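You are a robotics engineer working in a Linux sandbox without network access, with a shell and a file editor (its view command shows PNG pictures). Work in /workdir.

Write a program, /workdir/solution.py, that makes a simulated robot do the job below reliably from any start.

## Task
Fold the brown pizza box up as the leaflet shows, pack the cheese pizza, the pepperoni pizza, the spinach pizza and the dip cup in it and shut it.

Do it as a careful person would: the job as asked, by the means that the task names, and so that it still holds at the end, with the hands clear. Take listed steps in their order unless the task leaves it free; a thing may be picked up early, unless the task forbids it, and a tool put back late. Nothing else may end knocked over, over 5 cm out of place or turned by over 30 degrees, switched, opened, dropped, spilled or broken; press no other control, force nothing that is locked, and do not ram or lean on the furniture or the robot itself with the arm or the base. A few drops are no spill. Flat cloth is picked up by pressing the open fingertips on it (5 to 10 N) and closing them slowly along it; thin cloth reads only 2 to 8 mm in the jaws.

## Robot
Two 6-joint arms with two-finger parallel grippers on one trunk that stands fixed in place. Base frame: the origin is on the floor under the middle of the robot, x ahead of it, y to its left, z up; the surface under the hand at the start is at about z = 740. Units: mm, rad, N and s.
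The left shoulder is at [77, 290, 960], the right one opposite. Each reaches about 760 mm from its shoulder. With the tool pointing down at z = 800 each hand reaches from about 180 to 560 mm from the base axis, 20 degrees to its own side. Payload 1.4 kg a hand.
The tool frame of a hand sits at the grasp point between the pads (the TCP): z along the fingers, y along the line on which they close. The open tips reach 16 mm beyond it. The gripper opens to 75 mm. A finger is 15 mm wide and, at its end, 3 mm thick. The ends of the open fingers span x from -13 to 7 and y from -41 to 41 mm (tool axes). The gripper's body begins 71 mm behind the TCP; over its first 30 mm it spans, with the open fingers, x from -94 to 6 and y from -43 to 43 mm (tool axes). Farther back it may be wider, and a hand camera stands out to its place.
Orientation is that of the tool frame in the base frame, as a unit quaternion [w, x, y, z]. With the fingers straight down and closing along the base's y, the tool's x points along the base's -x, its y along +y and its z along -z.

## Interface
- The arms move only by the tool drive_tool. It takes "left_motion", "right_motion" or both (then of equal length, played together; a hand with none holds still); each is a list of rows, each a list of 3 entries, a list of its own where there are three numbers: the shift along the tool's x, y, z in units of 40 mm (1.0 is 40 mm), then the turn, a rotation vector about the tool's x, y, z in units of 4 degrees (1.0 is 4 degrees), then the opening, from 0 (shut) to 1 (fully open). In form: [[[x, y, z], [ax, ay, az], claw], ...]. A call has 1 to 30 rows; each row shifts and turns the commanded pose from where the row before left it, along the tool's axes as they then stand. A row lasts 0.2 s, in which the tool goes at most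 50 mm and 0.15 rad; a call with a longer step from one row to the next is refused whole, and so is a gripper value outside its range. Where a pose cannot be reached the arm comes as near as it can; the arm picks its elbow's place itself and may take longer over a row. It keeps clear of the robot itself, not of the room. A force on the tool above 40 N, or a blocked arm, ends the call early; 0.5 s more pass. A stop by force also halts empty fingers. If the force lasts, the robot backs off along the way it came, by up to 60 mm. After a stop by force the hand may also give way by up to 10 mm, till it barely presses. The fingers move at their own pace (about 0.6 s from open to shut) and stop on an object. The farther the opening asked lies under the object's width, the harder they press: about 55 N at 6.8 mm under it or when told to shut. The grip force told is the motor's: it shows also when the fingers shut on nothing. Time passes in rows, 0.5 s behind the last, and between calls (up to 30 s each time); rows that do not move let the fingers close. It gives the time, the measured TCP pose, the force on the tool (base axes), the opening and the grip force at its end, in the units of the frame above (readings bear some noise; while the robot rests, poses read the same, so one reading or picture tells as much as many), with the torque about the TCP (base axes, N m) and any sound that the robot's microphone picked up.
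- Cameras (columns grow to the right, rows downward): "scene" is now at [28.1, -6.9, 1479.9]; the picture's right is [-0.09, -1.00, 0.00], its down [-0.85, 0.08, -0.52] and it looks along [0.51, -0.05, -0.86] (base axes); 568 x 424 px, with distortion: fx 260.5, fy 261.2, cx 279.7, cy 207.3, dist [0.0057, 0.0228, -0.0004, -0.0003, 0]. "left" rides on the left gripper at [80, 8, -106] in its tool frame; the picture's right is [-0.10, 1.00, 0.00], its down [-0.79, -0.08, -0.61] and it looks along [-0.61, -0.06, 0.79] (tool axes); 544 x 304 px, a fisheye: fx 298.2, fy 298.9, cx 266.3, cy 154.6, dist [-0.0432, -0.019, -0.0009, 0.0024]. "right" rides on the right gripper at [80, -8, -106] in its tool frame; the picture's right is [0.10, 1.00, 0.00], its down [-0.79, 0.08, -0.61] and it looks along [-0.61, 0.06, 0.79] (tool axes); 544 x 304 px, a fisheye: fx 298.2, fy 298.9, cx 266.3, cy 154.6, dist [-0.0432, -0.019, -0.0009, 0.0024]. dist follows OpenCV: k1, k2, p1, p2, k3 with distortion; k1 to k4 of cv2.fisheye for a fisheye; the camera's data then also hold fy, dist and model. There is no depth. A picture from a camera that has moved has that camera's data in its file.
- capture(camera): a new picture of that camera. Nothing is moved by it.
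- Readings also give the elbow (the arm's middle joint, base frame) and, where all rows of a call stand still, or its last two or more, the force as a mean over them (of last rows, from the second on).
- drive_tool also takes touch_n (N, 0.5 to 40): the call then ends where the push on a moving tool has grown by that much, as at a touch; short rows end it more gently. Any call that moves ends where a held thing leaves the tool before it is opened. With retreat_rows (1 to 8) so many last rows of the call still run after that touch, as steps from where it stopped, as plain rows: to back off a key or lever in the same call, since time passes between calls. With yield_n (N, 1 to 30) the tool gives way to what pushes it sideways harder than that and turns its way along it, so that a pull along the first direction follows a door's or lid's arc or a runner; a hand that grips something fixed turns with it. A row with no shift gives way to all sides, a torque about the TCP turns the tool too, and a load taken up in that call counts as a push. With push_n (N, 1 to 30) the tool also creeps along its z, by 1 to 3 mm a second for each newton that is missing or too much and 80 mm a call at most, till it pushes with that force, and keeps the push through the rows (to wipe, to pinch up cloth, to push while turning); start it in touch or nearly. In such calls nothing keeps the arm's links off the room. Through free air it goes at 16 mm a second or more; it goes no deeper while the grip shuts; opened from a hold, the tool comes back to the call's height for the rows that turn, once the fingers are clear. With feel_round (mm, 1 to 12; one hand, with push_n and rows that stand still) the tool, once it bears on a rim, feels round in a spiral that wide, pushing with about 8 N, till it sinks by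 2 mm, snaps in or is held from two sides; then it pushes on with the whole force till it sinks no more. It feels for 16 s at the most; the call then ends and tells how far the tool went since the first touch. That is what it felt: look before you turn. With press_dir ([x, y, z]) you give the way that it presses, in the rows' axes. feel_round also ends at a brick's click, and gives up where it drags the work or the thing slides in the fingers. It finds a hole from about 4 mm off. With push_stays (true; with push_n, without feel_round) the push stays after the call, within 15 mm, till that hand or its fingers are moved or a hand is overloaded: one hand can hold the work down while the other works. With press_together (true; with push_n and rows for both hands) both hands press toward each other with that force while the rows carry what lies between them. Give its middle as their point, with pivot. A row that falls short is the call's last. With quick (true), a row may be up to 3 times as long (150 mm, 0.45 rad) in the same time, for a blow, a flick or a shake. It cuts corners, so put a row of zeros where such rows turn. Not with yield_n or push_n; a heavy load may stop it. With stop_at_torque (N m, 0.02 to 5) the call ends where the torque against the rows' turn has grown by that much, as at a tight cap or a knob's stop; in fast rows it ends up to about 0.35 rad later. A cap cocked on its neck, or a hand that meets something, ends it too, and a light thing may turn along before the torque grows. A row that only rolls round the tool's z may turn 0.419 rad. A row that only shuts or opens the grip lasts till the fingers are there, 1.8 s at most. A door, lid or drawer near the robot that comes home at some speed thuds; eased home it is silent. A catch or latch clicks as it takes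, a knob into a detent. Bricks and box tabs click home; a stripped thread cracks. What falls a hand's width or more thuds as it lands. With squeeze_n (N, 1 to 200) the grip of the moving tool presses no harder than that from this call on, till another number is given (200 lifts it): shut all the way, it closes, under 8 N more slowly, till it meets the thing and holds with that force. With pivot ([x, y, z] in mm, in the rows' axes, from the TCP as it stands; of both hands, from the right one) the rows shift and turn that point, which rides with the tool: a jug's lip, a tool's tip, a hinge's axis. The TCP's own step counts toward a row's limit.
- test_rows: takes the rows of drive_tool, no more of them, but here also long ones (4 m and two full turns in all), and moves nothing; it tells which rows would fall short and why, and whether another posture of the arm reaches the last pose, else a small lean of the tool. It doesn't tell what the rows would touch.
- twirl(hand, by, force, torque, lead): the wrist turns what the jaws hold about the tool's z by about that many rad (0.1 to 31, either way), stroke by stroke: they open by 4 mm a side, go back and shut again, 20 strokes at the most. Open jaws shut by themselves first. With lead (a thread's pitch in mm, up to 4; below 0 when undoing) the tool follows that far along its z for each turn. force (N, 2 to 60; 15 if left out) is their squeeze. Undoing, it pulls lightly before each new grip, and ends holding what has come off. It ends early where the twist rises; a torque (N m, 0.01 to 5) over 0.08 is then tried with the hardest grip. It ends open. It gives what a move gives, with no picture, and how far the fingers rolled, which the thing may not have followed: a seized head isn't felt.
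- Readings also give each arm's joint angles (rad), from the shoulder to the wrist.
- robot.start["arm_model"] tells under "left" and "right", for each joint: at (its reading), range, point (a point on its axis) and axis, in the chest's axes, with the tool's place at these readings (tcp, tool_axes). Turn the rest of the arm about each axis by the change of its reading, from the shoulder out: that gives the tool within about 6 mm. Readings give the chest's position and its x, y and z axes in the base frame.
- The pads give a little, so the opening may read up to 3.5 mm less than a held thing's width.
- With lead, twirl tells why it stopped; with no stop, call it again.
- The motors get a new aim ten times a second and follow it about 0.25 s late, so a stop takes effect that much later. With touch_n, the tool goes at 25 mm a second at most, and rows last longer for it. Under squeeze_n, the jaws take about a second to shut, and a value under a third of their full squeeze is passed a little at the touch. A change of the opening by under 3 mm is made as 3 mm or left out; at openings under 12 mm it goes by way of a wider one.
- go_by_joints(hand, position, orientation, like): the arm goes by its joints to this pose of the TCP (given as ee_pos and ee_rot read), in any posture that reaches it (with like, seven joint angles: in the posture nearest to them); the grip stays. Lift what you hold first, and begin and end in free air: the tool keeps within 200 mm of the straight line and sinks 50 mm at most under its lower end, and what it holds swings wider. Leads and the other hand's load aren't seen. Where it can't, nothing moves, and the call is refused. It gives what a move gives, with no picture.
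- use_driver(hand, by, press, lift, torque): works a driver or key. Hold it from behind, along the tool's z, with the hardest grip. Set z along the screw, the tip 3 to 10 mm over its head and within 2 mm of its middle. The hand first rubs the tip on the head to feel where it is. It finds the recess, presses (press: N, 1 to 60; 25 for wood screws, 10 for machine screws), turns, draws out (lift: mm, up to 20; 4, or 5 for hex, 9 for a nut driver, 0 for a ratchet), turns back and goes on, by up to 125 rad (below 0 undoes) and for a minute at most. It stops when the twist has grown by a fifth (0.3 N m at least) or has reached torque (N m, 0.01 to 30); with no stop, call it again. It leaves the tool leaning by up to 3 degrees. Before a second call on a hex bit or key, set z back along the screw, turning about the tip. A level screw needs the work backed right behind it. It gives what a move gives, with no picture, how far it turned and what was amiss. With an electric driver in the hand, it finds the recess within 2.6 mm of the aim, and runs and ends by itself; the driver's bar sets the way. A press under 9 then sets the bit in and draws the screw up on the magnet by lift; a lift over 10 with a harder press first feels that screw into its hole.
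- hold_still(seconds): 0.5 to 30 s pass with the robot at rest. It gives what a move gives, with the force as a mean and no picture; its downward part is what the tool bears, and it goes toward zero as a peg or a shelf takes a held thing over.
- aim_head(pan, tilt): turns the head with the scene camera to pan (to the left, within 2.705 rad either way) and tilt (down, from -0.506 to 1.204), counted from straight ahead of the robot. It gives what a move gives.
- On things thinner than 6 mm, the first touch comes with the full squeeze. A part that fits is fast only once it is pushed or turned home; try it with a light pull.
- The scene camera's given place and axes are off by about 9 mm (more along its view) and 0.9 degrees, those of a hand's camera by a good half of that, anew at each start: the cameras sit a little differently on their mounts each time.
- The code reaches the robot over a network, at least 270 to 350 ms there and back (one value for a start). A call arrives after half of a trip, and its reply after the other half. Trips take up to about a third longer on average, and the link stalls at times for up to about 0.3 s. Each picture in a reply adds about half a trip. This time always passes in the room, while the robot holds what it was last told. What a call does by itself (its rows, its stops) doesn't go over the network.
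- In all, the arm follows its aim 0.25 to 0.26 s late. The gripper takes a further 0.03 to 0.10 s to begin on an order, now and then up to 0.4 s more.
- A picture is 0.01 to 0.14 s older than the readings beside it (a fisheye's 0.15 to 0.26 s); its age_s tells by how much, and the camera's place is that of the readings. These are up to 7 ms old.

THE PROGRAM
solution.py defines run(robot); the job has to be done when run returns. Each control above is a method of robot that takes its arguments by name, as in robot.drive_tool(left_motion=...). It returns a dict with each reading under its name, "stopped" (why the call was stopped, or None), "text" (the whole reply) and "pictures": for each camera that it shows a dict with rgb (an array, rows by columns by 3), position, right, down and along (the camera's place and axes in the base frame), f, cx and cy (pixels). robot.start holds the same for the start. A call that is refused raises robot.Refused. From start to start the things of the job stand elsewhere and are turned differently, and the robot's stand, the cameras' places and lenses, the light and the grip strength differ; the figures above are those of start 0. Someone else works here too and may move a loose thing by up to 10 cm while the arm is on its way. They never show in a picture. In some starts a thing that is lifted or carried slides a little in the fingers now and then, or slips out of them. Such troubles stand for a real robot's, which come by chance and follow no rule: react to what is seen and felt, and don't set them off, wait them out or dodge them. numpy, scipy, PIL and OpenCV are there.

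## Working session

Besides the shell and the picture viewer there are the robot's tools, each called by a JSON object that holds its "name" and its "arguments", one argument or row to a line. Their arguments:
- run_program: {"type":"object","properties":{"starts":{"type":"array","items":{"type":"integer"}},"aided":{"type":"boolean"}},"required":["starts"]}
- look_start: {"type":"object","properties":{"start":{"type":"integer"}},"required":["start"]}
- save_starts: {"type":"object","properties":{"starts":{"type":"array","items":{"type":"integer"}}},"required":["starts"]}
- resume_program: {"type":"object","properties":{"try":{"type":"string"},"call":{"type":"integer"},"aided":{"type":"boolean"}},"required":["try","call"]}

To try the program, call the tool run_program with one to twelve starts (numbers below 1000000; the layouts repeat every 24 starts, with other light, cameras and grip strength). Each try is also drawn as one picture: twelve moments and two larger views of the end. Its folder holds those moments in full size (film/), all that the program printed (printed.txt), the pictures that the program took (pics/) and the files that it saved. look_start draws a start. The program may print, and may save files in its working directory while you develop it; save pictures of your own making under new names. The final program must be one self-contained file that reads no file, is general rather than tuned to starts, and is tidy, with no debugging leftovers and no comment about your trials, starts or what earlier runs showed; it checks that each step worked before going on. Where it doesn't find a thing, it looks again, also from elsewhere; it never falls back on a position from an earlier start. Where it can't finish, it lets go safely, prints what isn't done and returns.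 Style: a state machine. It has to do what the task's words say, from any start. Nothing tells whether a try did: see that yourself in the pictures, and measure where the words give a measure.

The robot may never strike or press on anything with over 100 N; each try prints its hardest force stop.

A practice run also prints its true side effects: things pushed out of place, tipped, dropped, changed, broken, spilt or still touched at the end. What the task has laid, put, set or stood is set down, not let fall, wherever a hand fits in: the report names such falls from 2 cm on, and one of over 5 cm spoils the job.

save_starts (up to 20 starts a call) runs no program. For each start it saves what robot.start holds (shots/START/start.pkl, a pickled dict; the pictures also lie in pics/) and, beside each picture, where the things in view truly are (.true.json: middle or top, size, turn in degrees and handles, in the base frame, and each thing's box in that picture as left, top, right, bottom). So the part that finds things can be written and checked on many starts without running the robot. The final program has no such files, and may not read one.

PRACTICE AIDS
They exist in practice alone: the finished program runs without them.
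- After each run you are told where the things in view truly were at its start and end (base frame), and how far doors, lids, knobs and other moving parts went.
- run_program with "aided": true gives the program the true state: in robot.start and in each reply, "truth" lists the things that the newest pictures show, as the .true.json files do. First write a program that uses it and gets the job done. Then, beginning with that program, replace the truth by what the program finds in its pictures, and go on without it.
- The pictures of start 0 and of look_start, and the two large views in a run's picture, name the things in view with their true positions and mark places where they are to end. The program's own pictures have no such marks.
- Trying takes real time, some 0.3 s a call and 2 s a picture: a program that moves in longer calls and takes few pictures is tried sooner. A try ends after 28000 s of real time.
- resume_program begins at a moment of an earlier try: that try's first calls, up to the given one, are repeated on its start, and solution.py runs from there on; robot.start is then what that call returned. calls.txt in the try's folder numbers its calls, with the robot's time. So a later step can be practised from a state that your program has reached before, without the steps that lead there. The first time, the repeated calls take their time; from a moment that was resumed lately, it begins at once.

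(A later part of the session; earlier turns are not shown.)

```bash
cd /workdir; wc -l src/*.py dev/*; cat src/a_geometry.py src/b_arm.py
```

```text
    62 src/a_geometry.py
   102 src/b_arm.py
   131 src/c_box.py
   221 src/d_vision.py
    59 src/d_wares.py
   301 src/e_rig.py
   389 src/f_hands.py
   213 src/g_job.py
   152 dev/D.npy
    27 dev/angles.py
    12 dev/b.sh
    20 dev/base.py
   118 dev/bot.py
   134 dev/box.py
    33 dev/cam.py
    11 dev/crop.py
    25 dev/e1.py
    17 dev/e10.py
    18 dev/e11.py
    23 dev/e2.py
    24 dev/e3.py
    23 dev/e4.py
    22 dev/e5.py
    27 dev/e6.py
    21 dev/e7.py
    25 dev/e8.py
    28 dev/e9.py
    37 dev/fake.py
    44 dev/fitguard.py
    38 dev/fitpair.py
    12 dev/fitpair2.py
    25 dev/fitpair3.py
    25 dev/fitpair4.py
     8 dev/fitpair5.py
    76 dev/hook.py
    46 dev/kin.py
     4 dev/last.sh
    43 dev/lib0.py
     2 dev/mk.sh
     1 dev/model.py
    16 dev/mont.py
    22 dev/off.py
     3 dev/p.sh
  2640 total
"""Folds the brown pizza box up, packs three pizzas and the dip cup in it and shuts it. Units: mm, N, degrees unless named rad."""
import itertools
import re
from dataclasses import dataclass, field, replace
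from functools import cached_property

import cv2
import numpy as np
from scipy.spatial.distance import cdist
from scipy.spatial.transform import Rotation

X, Y, Z = np.eye(3)
HANDS = ('left', 'right')
TABLE = 740.


class Trouble(Exception):
    """A step did not go as it should."""


def V(*values):
    return np.array(values, float)


def norm(v):
    return np.linalg.norm(v, axis=-1)


def unit(v):
    v = np.asarray(v, float)
    return v / (norm(v)[..., None] + 1e-12)


def spin(axis, rad):
    """Rotation matrices about one axis, for an angle or an array of angles."""
    x, y, z = unit(axis)
    k = V([0, -z, y], [z, 0, -x], [-y, x, 0])
    rad = np.asarray(rad, float)[..., None, None]
    return np.eye(3) + np.sin(rad) * k + (1 - np.cos(rad)) * (k @ k)


def rot(axis, degrees):
    return spin(axis, np.radians(degrees))


def rotvec(R):
    return Rotation.from_matrix(R).as_rotvec()


def rotmat(w):
    return Rotation.from_rotvec(w).as_matrix()


def apply(R, v):
    return (R @ np.asarray(v, float)[..., None])[..., 0]


def frame(z, x):
    """Axes with z as given and x as near to the given x as can be."""
    z = unit(z)
    x = unit(x - z * np.dot(x, z))
    return np.c_[x, np.cross(z, x), z]


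# ---------------------------------------------------------------- the arms' geometry

WRIST = V(-44, 0, -166)                          # where the last two joint axes meet, in tool axes
TIPS = V(2, 0, 16)                               # the end of the shut fingers
STIFFNESS = V(290, 400, 260, 20, 18, 8)          # of the joints, N m / rad
LOWEST = np.radians([-150, -88, 22, -88, -88, -118])
HIGHEST = np.radians([150, 118, 175, 88, 88, 118])


class Arm:
    """Closed-form kinematics of one arm. Joints: swing, shoulder, elbow, wrist pitch, wrist tilt, roll (rad); all take arrays."""
    UPPER, FORE, DROP, BEND = 264., 252.2, 74., np.radians(13.77)

    def __init__(self, side):
        self.side = side
        self.base = V(60, 300 * side, 960)

    def links(self, q):
        """Axes of the upper arm, forearm, wrist link and tool, and the places of shoulder, elbow, wrist pitch, wrist and TCP."""
        q = np.moveaxis(np.asarray(q, float), -1, 0)
        swing = spin(Z, q[0])
        upper, fore, drop = (swing @ spin(Y, a) for a in (q[1], q[1] + q[2] - self.BEND, q[1] + q[2] + q[3]))
        tool = drop @ spin(X, q[4]) @ spin(Z, q[5])
        shoulder = self.base + 20 * swing[..., 0]
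        elbow = shoulder + self.UPPER * upper[..., 2]
        pitch = elbow + self.FORE * fore[..., 2]
        wrist = pitch + self.DROP * drop[..., 2]
        return (upper, fore, drop, tool), (shoulder, elbow, pitch, wrist, wrist - tool @ WRIST)

    def pose(self, q):
        axes, places = self.links(q)
        return places[4], axes[3]

    def joints(self, p, R):
        """Joint angles for a pose of the TCP; NaN where it is too far."""
        w = p + R @ WRIST - self.base
        swing = np.arctan2(w[..., 1], w[..., 0])
        M = spin(Z, -swing) @ R
        pitch = np.arctan2(M[..., 0, 2], M[..., 2, 2]) % (2 * np.pi)
        out, up = np.hypot(w[..., 0], w[..., 1]) - 20 - self.DROP * np.sin(pitch), w[..., 2] - self.DROP * np.cos(pitch)
        c = (out ** 2 + up ** 2 - self.UPPER ** 2 - self.FORE ** 2) / (2 * self.UPPER * self.FORE)
        bend = np.arccos(np.where(abs(c) <= 1, c, np.nan))
        shoulder = np.arctan2(out, up) - np.arctan2(self.FORE * np.sin(bend), self.UPPER + self.FORE * np.cos(bend))
        elbow = bend + self.BEND
        return np.stack([swing, shoulder, elbow, pitch - shoulder - elbow, -np.arcsin(np.clip(M[..., 1, 2], -1, 1)),
                         np.arctan2(M[..., 1, 0], M[..., 1, 1])], -1)

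    def jacobian(self, q, point):
        """How a point of the tool moves (mm) and how the tool turns (rad) for each rad of each joint."""
        (upper, _, drop, tool), (shoulder, elbow, pitch, wrist, _) = self.links(q)
        axes = np.array([Z, upper[:, 1], upper[:, 1], upper[:, 1], drop[:, 0], tool[:, 2]])
        return np.r_[np.cross(axes, point - np.array([self.base, shoulder, elbow, pitch, wrist, wrist])).T, axes.T]

    def balls(self, q, grip, table):
        """Centres and radii of the balls in a table like GUARD."""
        (_, fore, drop, tool), (_, _, pitch, wrist, tcp) = self.links(q)
        link = np.tile(table[:, 0].astype(int), 2)
        half = table[:, 1:4] + np.outer(table[:, 5] * grip, Y)
        axes, origins = np.stack([tool, drop, fore], -3), np.stack([tcp, wrist, pitch], -2)
        return origins[..., link, :] + apply(axes[..., link, :, :], np.r_[half, half * [1, -1, 1]]), np.tile(table[:, 4], 2)


# Pairs of balls, left and right of a link (0 tool, 1 wrist link, 2 forearm): link, x, y, z, radius, more y with open fingers.
# GUARD is what the robot keeps clear of itself, HULL what must not touch the room; HULL leaves out the fingers' ENDS.
GUARD = V([0, -16, 3, 5, 6, 37], [0, -9, 21, -21, 4, 37], [0, 1, 28, -61, 4, 37], [0, -87, 22, -58, 11, 36], [0, -94, 19, -83, 6, 5],
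          [0, -20, 41, -96, 4, 0], [0, -46, 0, -156, 31, 2], [0, 89, 0, -131, 8, 0], [0, 86, 7, -108, 5, 0], [0, 28, 10, -117, 2, 0],
          [1, -74, 7, 7, 25, 0], [1, -12, 5, -34, 35, 0], [1, 16, 18, -4, 12, 0], [1, -71, 4, -21, 28, 0],
          [2, 1, 6, 4, 43, 0], [2, 21, 17, -4, 26, 0], [2, 12, 6, -46, 23, 0], [2, -18, 0, -41, 40, 0], [2, -28, 0, -104, 34, 0],
          [2, -33, 7, -150, 33, 0], [2, -47, 36, -210, 53, 0], [2, -3, 30, -252, 49, 0])
HULL = V([0, -20, 4, -12, 3, 37], [0, -27, 5, -22, 5, 37], [0, -36, 6, -32, 5, 37], [0, -45, 8, -42, 5, 37], [0, -56, 9, -49, 6, 37],
         [0, -67, 10, -55, 6, 35], [0, -78, 11, -61, 6, 32], [0, -88, 12, -66, 7, 28], [0, 0, 4, -12, 6, 37], [0, -1, 7, -24, 6, 37],
         [0, 0, 12, -37, 6, 37], [0, 0, 18, -50, 7, 37], [0, -2, 26, -65, 8, 20], [0, -16, 9, -30, 6, 37], [0, -22, 15, -48, 7, 37],
         [0, -40, 18, -60, 7, 37], [0, -85, 35, -82, 10, 0], [0, -64, 35, -82, 10, 0], [0, -44, 35, -82, 10, 0], [0, -23, 35, -82, 10, 0],
         [0, -3, 35, -82, 10, 0], [0, -85, 12, -82, 10, 0], [0, -3, 12, -82, 10, 0], [0, -44, 10, -120, 28, 0], [0, 80, 12, -108, 24, 0],
         [0, 40, 10, -108, 14, 0], *GUARD[10:19])
ENDS = V([0, 0, 2, 11, 6, 37], [0, -10, 2, 4, 6, 37])


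def gap(a, b):
    """The least gap between the balls a (with any leading axes) and all of the balls b."""
    distances = cdist(a[0].reshape(-1, 3), b[0].reshape(-1, 3)) - np.broadcast_to(b[1], b[0].shape[:-1]).ravel()
    return (distances.min(1).reshape(a[0].shape[:-1]) - a[1]).min(-1)


def body_gap(balls):
    """The least gap to the plate that carries the arms and to their mounts."""
    (x, y, z), radii = np.moveaxis(balls[0], -1, 0), balls[1]
    plate = np.hypot(np.maximum(x - 164, 0), np.maximum(abs(z - 831) - 37, 0))
    mounts = np.hypot(np.maximum(np.hypot(x - 60, abs(y) - 300) - 69, 0), np.maximum(abs(z - 930) - 60, 0))
    return (np.minimum(plate, mounts) - radii).min(-1)


def plumb(way, tool_way=X, tip=TIPS):
    """Tool axes that put this point of the tool straight below the wrist, with that axis of the tool toward that way."""
    return frame(-Z, way) @ frame(tip - WRIST, tool_way).T


def slack(q):
    """Degrees left to the nearest joint limit; very negative out of reach."""
    return np.nan_to_num(np.degrees(np.minimum(q - LOWEST, HIGHEST - q).min(-1)), nan=-999)
```

```bash
cd /workdir; cat src/c_box.py src/d_vision.py
```

```text
# ---------------------------------------------------------------- the box

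CARD = 3.


def mirrored(half):
    return half + [(-x, y) for x, y in half[::-1]]


def blank():
    """The panels: parent, a point of the crease, the way out from it, outline. Flat, from the base's middle, y toward the lid."""
    panels = {'base': (None, (0, 0), (0, 1), mirrored([(91.5, -96.6), (91.5, 96.6)])),
              'front wall': ('base', (0, -96.6), (0, -1), mirrored([(93, -144.5), (93, -96.6)])),
              'wall top': ('front wall', (0, -144.5), (0, -1), mirrored([(89, -151.5), (89, -144.5)])),
              'inner wall': ('wall top', (0, -151.5), (0, -1), mirrored([(86.4, -195.7), (89, -151.5)])),
              'back wall': ('base', (0, 96.6), (0, 1), mirrored([(92, 96.6), (92, 144.4)])),
              'lid': ('back wall', (0, 144.4), (0, 1), mirrored([(87, 144.4), (87, 327.7)])),
              'flap': ('lid', (0, 327.7), (0, 1), mirrored([(82.5, 327.7), (70.7, 367)]))}
    for end, sign in (('near ', -1), ('far ', 1)):
        for name, parent, at, out, outline in (
                ('side', 'base', (91.5, 0), (1, 0), [(91.5, -93), (140, -93), (140, 93), (91.5, 93)]),
                ('front ear', end + 'side', (0, -93), (0, -1), [(94.5, -151.7), (128, -151.7), (138, -131), (138, -93), (94.5, -93)]),
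                ('back ear', end + 'side', (0, 93), (0, 1), [(94.5, 93), (138, 93), (138, 130), (128, 148), (94.5, 148)]),
                ('tab', 'inner wall', (0, -195.7), (0, -1), [(34, -198.7), (66, -198.7), (68, -195.7), (32, -195.7)]),
                ('wing', 'lid', (87, 0), (1, 0), [(87, 150), (97, 152), (108, 161), (119, 177), (127.7, 198), (127.7, 304.5), (87, 321.3)])):
            panels[end + name] = (parent, (sign * at[0], at[1]), (sign * out[0], out[1]), [(sign * x, y) for x, y in outline[::sign]])
    return {name: (parent, V(*at, 0), V(*out, 0), V(*outline)) for name, (parent, at, out, outline) in panels.items()}


PANELS = blank()
NAMES = list(PANELS)


def within(name, flat):
    """Which of the flat points lie on that panel."""
    corners = PANELS[name][3]
    sides = np.roll(corners, -1, 0) - corners
    inward = sides[:, ::-1] * [-1, 1]
    return (flat[..., :2] @ inward.T > (corners * inward).sum(1)).all(-1)


def borders(pitch=4.):
    """Points along the panels' borders: panel, place, direction, outward normal, and whether it is a cut edge."""
    rows = []
    for i, name in enumerate(NAMES):
        corners = PANELS[name][3]
        for a, b in zip(corners, np.roll(corners, -1, 0)):
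            t, n = unit(b - a), int(norm(b - a) / pitch)
            rows += [(i, *(a + (b - a) * (k + .5) / n), 0, *t, 0, t[1], -t[0], 0) for k in range(n)]
    rows = np.array(rows)
    cut = ~np.any([within(name, rows[:, 1:4] + .3 * rows[:, 7:]) for name in NAMES], 0)
    return rows[:, 0].astype(int), rows[:, 1:4], rows[:, 4:7], rows[:, 7:], cut


class Box:
    """Where the box's base lies and how far each crease is folded. Its x points away from the robot, its y to the lid."""
    OWNER, POINT, ALONG, OUT, CUT = borders()

    def __init__(self, x, y, yaw, lid_side, angles=None):
        self.centre, self.yaw, self.lid_side = V(x, y, TABLE), yaw, lid_side
        self.angles = dict(angles or dict.fromkeys(NAMES, 0.))

    @staticmethod
    def range_of(name):
        return -35 if name.endswith(('ear', 'flap')) else 0, 95 if 'wall' in name else 125

    def moved(self, x, y, yaw):
        return Box(x, y, yaw, self.lid_side, self.angles)

    def folded(self, angles):
        return Box(*self.centre[:2], self.yaw, self.lid_side, {**self.angles, **angles})

    @property
    def axes(self):
        return rot(Z, self.yaw) * [1, self.lid_side, 1]

    def at(self, x, y, z=0.):
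        return self.centre + self.axes @ V(x, y, z)

    @cached_property
    def frames(self):
        """For each panel the axes and origin that take it from the flat blank to its place."""
        frames = {None: (self.axes, self.centre + Z * CARD / 2)}
        for name, (parent, at, out, _) in PANELS.items():
            (R, origin), fold = frames[parent], rot(np.cross(out, Z), self.angles[name])
            frames[name] = (R @ fold, origin + R @ (at - fold @ at))
        return [frames[name] for name in NAMES]

    def place(self, name, flat):
        """Where a point of a panel is; flat z counts from the card's middle toward the box's inside."""
        R, origin = self.frames[NAMES.index(name)]
        return origin + R @ flat

    def ways(self, name):
        """A panel's way out from its crease, and its normal toward the box's inside."""
        R = self.frames[NAMES.index(name)][0]
        return R @ PANELS[name][2], R[:, 2]

    @cached_property
    def rim(self):
        """The border points in place, with their direction, outward normal and their panel's normal."""
        R, origin = (np.array(part)[self.OWNER] for part in zip(*self.frames))
        return apply(R, self.POINT) + origin, apply(R, self.ALONG), apply(R, self.OUT), R[:, :, 2]

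    def carried(self, names):
        """Which border points move with the creases of these panels."""
        moves = {None: False}
        for name, (parent, *_) in PANELS.items():
            moves[name] = name in names or moves[parent]
        return np.array([moves[name] for name in NAMES])[self.OWNER]

    def balls(self):
        """Small balls all over the panels that stand up."""
        points = [self.rim[0][::2]]
        for (R, origin), (*_, corners) in zip(self.frames, PANELS.values()):
            grid = np.stack(np.meshgrid(*(np.arange(a + 12, b, 24) for a, b in zip(corners.min(0), corners.max(0)))), -1)
            points.append(origin + grid.reshape(-1, 2) @ R[:, :2].T)
        points = np.concatenate(points)
        return np.r_[[self.centre], points[points[:, 2] > TABLE + 5]], 2.

    def hits(self, eye, points, owners):
        """The share of the way from the eye to each point at which that ray first meets a panel other than the point's owner."""
        share = np.full(points.shape[:-1], np.inf)
        for i, (R, origin) in enumerate(self.frames):
            start, ray = (eye - origin) @ R, (points - eye) @ R
            k = -start[2] / np.where(abs(ray[..., 2]) < 1e-6, 1e-6, ray[..., 2])
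            met = within(NAMES[i], start + ray * k[..., None]) & (k > 0) & (owners != i)
            share = np.where(met, np.minimum(share, k), share)
        return share


# ---------------------------------------------------------------- pictures

def sample(image, uv):
    """An image's values at a row or a table of places."""
    uv = np.asarray(uv, np.float32)
    if uv.ndim == 2:
        return sample(image, np.r_[uv, [(0, 0)]][None])[0, :-1]
    return cv2.remap(image, uv[..., 0], uv[..., 1], cv2.INTER_LINEAR, borderMode=cv2.BORDER_REPLICATE)


class View:
    """A picture with its camera's place and lens."""

    def __init__(self, picture):
        self.rgb = picture['rgb']
        self.p = V(*picture['position'])
        self.R = Rotation.from_matrix(np.c_[picture['right'], picture['down'], picture['along']]).as_matrix()
        self.f, self.c = V(picture['f'], picture.get('fy', picture['f'])), V(picture['cx'], picture['cy'])
        self.dist, self.fisheye = V(*picture.get('dist', [0] * 5)), picture.get('model') == 'fisheye'
        rgb = cv2.GaussianBlur(self.rgb.astype(np.float32), (0, 0), .7) + 6
        self.brown, light = (rgb[..., 0] - rgb[..., 1]) / cv2.GaussianBlur(rgb[..., :2].mean(2), (0, 0), 4), np.log(rgb.mean(2))
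        black = ((rgb.max(2) < 81) & (np.ptp(rgb, axis=2) < 14)).astype(np.uint8)
        self.hidden = cv2.dilate(cv2.morphologyEx(black, cv2.MORPH_OPEN, np.ones((4, 4))), np.ones((7, 7))).astype(np.float32)
        self.card = np.clip(self.brown * 8 - .2, -1, 1) * (1 - self.hidden)
        down, right = np.gradient(light)
        self.grain = cv2.GaussianBlur(np.dstack([right ** 2, 2 * right * down, down ** 2]), (0, 0), 1.5 if self.fisheye else .7)

    def pixels(self, points):
        """Pixels of points given in the camera's axes."""
        k, xy = self.dist, points[..., :2]
        if self.fisheye:
            r = norm(xy) + 1e-9
            angle = np.minimum(np.arctan2(r, points[..., 2]), 1.45)
            return xy * (angle * np.polyval([*k[3::-1], 1], angle ** 2) / r)[..., None] * self.f + self.c
        xy = xy / np.maximum(points[..., 2:], 1e-3)
        r2 = (xy ** 2).sum(-1)[..., None]
        slant = 2 * xy * (xy @ k[3:1:-1])[..., None] + r2 * k[3:1:-1]
        return (xy * np.polyval([k[4], k[1], k[0], 1], r2) + slant) * self.f + self.c

    def project(self, points):
        return self.pixels((points - self.p) @ self.R)

    def rays(self, uv):
        K = V([self.f[0], 0, self.c[0]], [0, self.f[1], self.c[1]], [0, 0, 1])
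        undo = cv2.fisheye.undistortPoints if self.fisheye else cv2.undistortPoints
        xy = undo(np.asarray(uv, float).reshape(-1, 1, 2), K, self.dist[:4] if self.fisheye else self.dist)[:, 0]
        return unit(np.c_[xy, np.ones(len(xy))]) @ self.R.T

    def shows(self, points, margin=4):
        uv = self.project(points)
        ahead = unit(points - self.p) @ self.R[:, 2] > .3
        return ahead & (uv > margin).all(-1) & (uv < V(*self.rgb.shape[1::-1]) - 1 - margin).all(-1)

    def outline(self, box, wanted=True):
        """Of the wanted border points, those in view: their indices, where the card's colour ends, outward normals in the picture,
        and whether card lies behind them. A cut face in view is dark, so the colour ends short of it."""
        index = np.flatnonzero(wanted & self.shows(box.rim[0]))
        point, along, out, normal = (part[index] for part in box.rim)
        ray = unit(point - self.p)
        away = unit(np.cross(along, ray))
        away *= np.sign((away * out).sum(1))[:, None]
        face = np.sign((away * normal).sum(1)) * np.where(box.CUT[index] & ((out * ray).sum(1) < 0), -.5, 1)
        point = point + normal * face[:, None] * CARD / 2
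        uv = self.project(point)
        across = unit(self.project(point + along) - uv)[:, ::-1] * [1, -1]
        across *= np.sign((across * (self.project(point + away) - uv)).sum(1))[:, None]
        before, *behind = box.hits(self.p, point + V(0, 1.5, 5)[:, None, None] * away, box.OWNER[index])
        seen = (before > .985) & (abs((along * ray).sum(1)) < .95) & (sample(self.hidden, uv) == 0)
        return index[seen], point[seen], across[seen], np.isfinite(behind).any(0)[seen]

    def match(self, box, moving):
        """How well the box explains the picture: by the card that it covers, and by the moving cut edges,
        which show as a row of flutes where they face the camera and else as a line."""
        point, _, out, _ = box.rim
        uv, mask = self.project(point), np.zeros(self.card.shape, np.uint8)
        for i in range(len(NAMES)):
            cv2.fillPoly(mask, [(uv[box.OWNER == i] * 8).round().astype(np.int32)], 1, shift=3)
        index, _, across, _ = self.outline(box, box.CUT & moving)
        fluted = (out * unit(self.p - point)).sum(1)[index, None] > .4
        u, v = np.moveaxis([across, np.where(fluted & self.fisheye, across[:, ::-1] * [1, -1], across)], -1, 0)
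        sharp = np.sqrt(abs((sample(self.grain, uv[index]) * np.dstack([u * u, u * v, v * v])).sum(-1)))
        cell = norm(box.centre - self.p) / self.f[0] / 4
        return self.card[mask > 0].sum() * cell ** 2 + (np.minimum(sharp / .08, 1.5) - .4).mean(0).sum()

    def steps(self, uv, across, reach):
        """How far along each normal the step from card to table lies, whether there is one, and whether the ground would show one."""
        offsets = np.arange(-reach - 2, reach + 2.1, .5)
        line = uv[:, None] + across[:, None] * offsets[:, None]
        brown = np.mean([sample(self.brown, line + along * (across[:, None, ::-1] * [1, -1])) for along in (-2.5, 0, 2.5)], 0)
        offsets = offsets[4:-4]
        step = (brown[:, :-8] - brown[:, 8:]) * (sample(self.hidden, line[:, 4:-4]) == 0) * (brown[:, :-8] > 0)
        best = (step * (1 - .3 * (offsets / reach) ** 2)).argmax(1)
        top = step[np.arange(len(best)), best]
        weight = np.maximum(step - .6 * top[:, None], 0) * (abs(offsets - offsets[best][:, None]) < 3)
        found = (top > .13) & (best > 0) & (best < len(offsets) - 1)
        return (weight * offsets).sum(1) / (weight.sum(1) + 1e-9), found, found | (abs(brown[:, -1]) > .13)

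    def register(self, box, doubt, skip=(), reaches=(32, 20, 12, 7, 4, 3)):
        """Moves the camera, within the covariance doubt (mm, degrees), till the box's outline, but for the panels to skip,
        lies on the picture's. Gives the share of the outline that does, the camera's move and the doubt that is left."""
        p0, R0, move, prior = self.p, self.R, np.zeros(6), np.linalg.inv(doubt)
        for reach in reaches:
            _, point, across, backed = self.outline(box, ~box.carried(skip))
            point, across = point[~backed], across[~backed]
            if len(point) < 20:
                return 0., move, doubt
            offset, found, telling = self.steps(self.project(point), across, reach)
            goal = self.project(point) + across * offset[:, None]

            def miss(p, R):
                return ((self.pixels((point - p) @ R) - goal) * across).sum(1)

            for scale in np.maximum(reach * V(.6, .3, .2, .12), .5):
                error = miss(self.p, self.R)
                J = np.c_[(*(miss(self.p + axis, self.R) - error for axis in np.eye(3)),
                           *(10 * (miss(self.p, rot(axis, .1) @ self.R) - error) for axis in np.eye(3)))]
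                weight = found / (1 + (error / scale) ** 2) ** 2 / (4 * scale ** 2)
                known = J.T @ (J * weight[:, None]) + prior
                move = move - np.linalg.solve(known, J.T @ (weight * error) + prior @ move)
                self.p, self.R = p0 + move[:3], rotmat(np.radians(move[3:])) @ R0
        return (found & (abs(error) < 1.4)).sum() / max(telling.sum(), 20), move, np.linalg.inv(known)

    def camera_shift(self, p, R):
        """How far (tool axes) a hand's camera sits from its given place, from the open fingers' tips in its picture."""
        tips, seen = p + V([6, -39.5, 16], [6, 39.5, 16]) @ R.T, []
        for u, v in self.project(tips).round().astype(int):
            crop = cv2.resize(self.rgb[v - 22:v + 30, u - 26:u + 26].max(2), None, fx=4, fy=4, interpolation=cv2.INTER_CUBIC)
            finger, ground = np.percentile(crop[-40:], 8), np.percentile(crop[:100], 30)
            if ground - finger < 35:
                return None
            _, label, stats, _ = cv2.connectedComponentsWithStats((crop < .55 * finger + .45 * ground).astype(np.uint8))
            rows, columns = np.nonzero(label == 1 + stats[1:, cv2.CC_STAT_AREA].argmax())
            apex = columns[rows < rows.min() + 10]
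            if rows.min() < 8 or np.ptp(apex) > 44:
                return None
            seen.append((u - 26.5 + (apex.mean() + .5) / 4, v - 22.5 + rows.min() / 4))
        across = [np.eye(3) - np.outer(ray, ray) for ray in self.rays(seen)]
        return R.T @ (np.linalg.solve(sum(across), sum(A @ tip for A, tip in zip(across, tips))) - self.p)


def fold_to_fit(views, guesses, names, spreads=(25, 12, 6, 3, 1.5)):
    """The box, bred from the guesses by changing the named creases, that best explains the views."""
    chance, moving = np.random.default_rng(0), guesses[0].carried(names)
    angles = np.array([[box.angles[name] for name in names] for box in guesses])
    least, most = np.array([Box.range_of(name) for name in names]).T

    def rated(tried):
        box = guesses[0].folded(dict(zip(names, tried)))
        odd = np.minimum(abs(tried - angles) / 6, 4).sum(1).min() + 100 * (box.rim[0][:, 2].min() < TABLE - 3)
        return sum(view.match(box, moving) * (1 if view.fisheye else .5) for view in views) - odd, tried, box

    pool = [rated(tried) for tried in angles]
    for spread in spreads:
        for parent in itertools.islice(itertools.cycle(pool[:]), 24 * len(names) + 8):
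            turns = chance.normal(0, spread, len(names)) * (chance.random(len(names)) < 1.7 / len(names))
            pool.append(rated(np.clip(parent[1] + turns, least, most)))
        pool = sorted(pool, key=lambda entry: -entry[0])[:4]
    return pool[0][2]


class Plan:
    """The table from above, as a picture shows it."""
    CELL = 4.
    CORNER = V(100, -860)
    GRID = np.stack(np.meshgrid(np.arange(100, 1000, CELL), np.arange(-860, 860, CELL), [TABLE], indexing='ij'), -1)[:, :, 0]

    def __init__(self, view):
        self.view = view
        uv = view.project(self.GRID)
        self.rgb = sample(view.rgb, uv).astype(np.float32) + 6
        red, green, blue = np.moveaxis(np.log(self.rgb), -1, 0)
        self.green = (green - red > .12) & (green - blue > .05)
        self.card = (red - green > .06) & (red - blue > .3)

    def cells(self, points):
        """Row and column of points, with fractions."""
        return (points[..., :2] - self.CORNER) / self.CELL

    def shadow(self, box):
        """The cells that the box covers in the picture."""
        mask, eye = np.zeros(self.green.shape, np.uint8), self.view.p
        for (R, origin), (*_, corners) in zip(box.frames, PANELS.values()):
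            ray = origin + corners @ R[:, :2].T - eye
            ground = eye + ray * (TABLE - eye[2]) / ray[:, 2:]
            cv2.fillPoly(mask, [(self.cells(ground)[:, ::-1] * 8).round().astype(np.int32)], 1, shift=3)
        return mask

    def search(self, boxes, span):
        """Of these boxes, each shifted by up to span, the one that best fits the card on the table."""
        evidence, n, best = self.card.astype(np.float32) - self.green, int(span / self.CELL), (-np.inf, None)
        for box in boxes:
            inside = self.shadow(box)
            pattern = (inside - 1.5 * (cv2.dilate(inside, np.ones((9, 9))) - inside)).astype(np.float32)
            x, y, w, h = cv2.boundingRect((pattern != 0).astype(np.uint8))
            score = cv2.matchTemplate(np.pad(evidence, n)[y:y + h + 2 * n, x:x + w + 2 * n], pattern[y:y + h, x:x + w], cv2.TM_CCORR)
            shift = (V(*np.unravel_index(score.argmax(), score.shape)) - n) * self.CELL
            best = max(best, (score.max(), box.moved(*(box.centre[:2] + shift), box.yaw)), key=lambda pair: pair[0])
        return best[1]

    def table_edge(self):
        """The x of the table top's near edge."""
        bright = self.rgb[..., 1] > .7 * np.percentile(self.rgb[..., 1][self.green], 30)
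        top = cv2.morphologyEx((self.green & bright).astype(np.uint8), cv2.MORPH_OPEN, np.ones((3, 9)))[:, abs(self.GRID[0, :, 1]) < 520]
        return self.CORNER[0] + (np.percentile(top.argmax(0)[top.any(0)], 30) - .5) * self.CELL

    def leaflet_edge(self):
        """The least x of the leaflet's foot."""
        white = (np.ptp(self.rgb, axis=2) < .3 * self.rgb.max(2)) & ~self.green & (self.GRID[..., 0] > 540) & (abs(self.GRID[..., 1]) < 300)
        white &= self.rgb[..., 1] > np.median(self.rgb[..., 1][self.green])
        white = cv2.morphologyEx(white.astype(np.uint8), cv2.MORPH_OPEN, np.ones((3, 3)))
        _, _, stats, _ = cv2.connectedComponentsWithStats(white)
        rows = stats[1:, cv2.CC_STAT_TOP][stats[1:, cv2.CC_STAT_AREA] > 400]
        return self.CORNER[0] + self.CELL * rows.min(initial=len(white))

    def room(self, box, edge):
        """For each cell, the distance to the nearest thing on the table other than the box."""
        things = ~self.green & (cv2.dilate(self.shadow(box), np.ones((5, 5))) == 0) & (self.GRID[..., 0] > edge + 12)
        things = cv2.morphologyEx(things.astype(np.uint8), cv2.MORPH_OPEN, np.ones((4, 4)))
        return cv2.distanceTransform(1 - things, cv2.DIST_L2, 5) * self.CELL
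```

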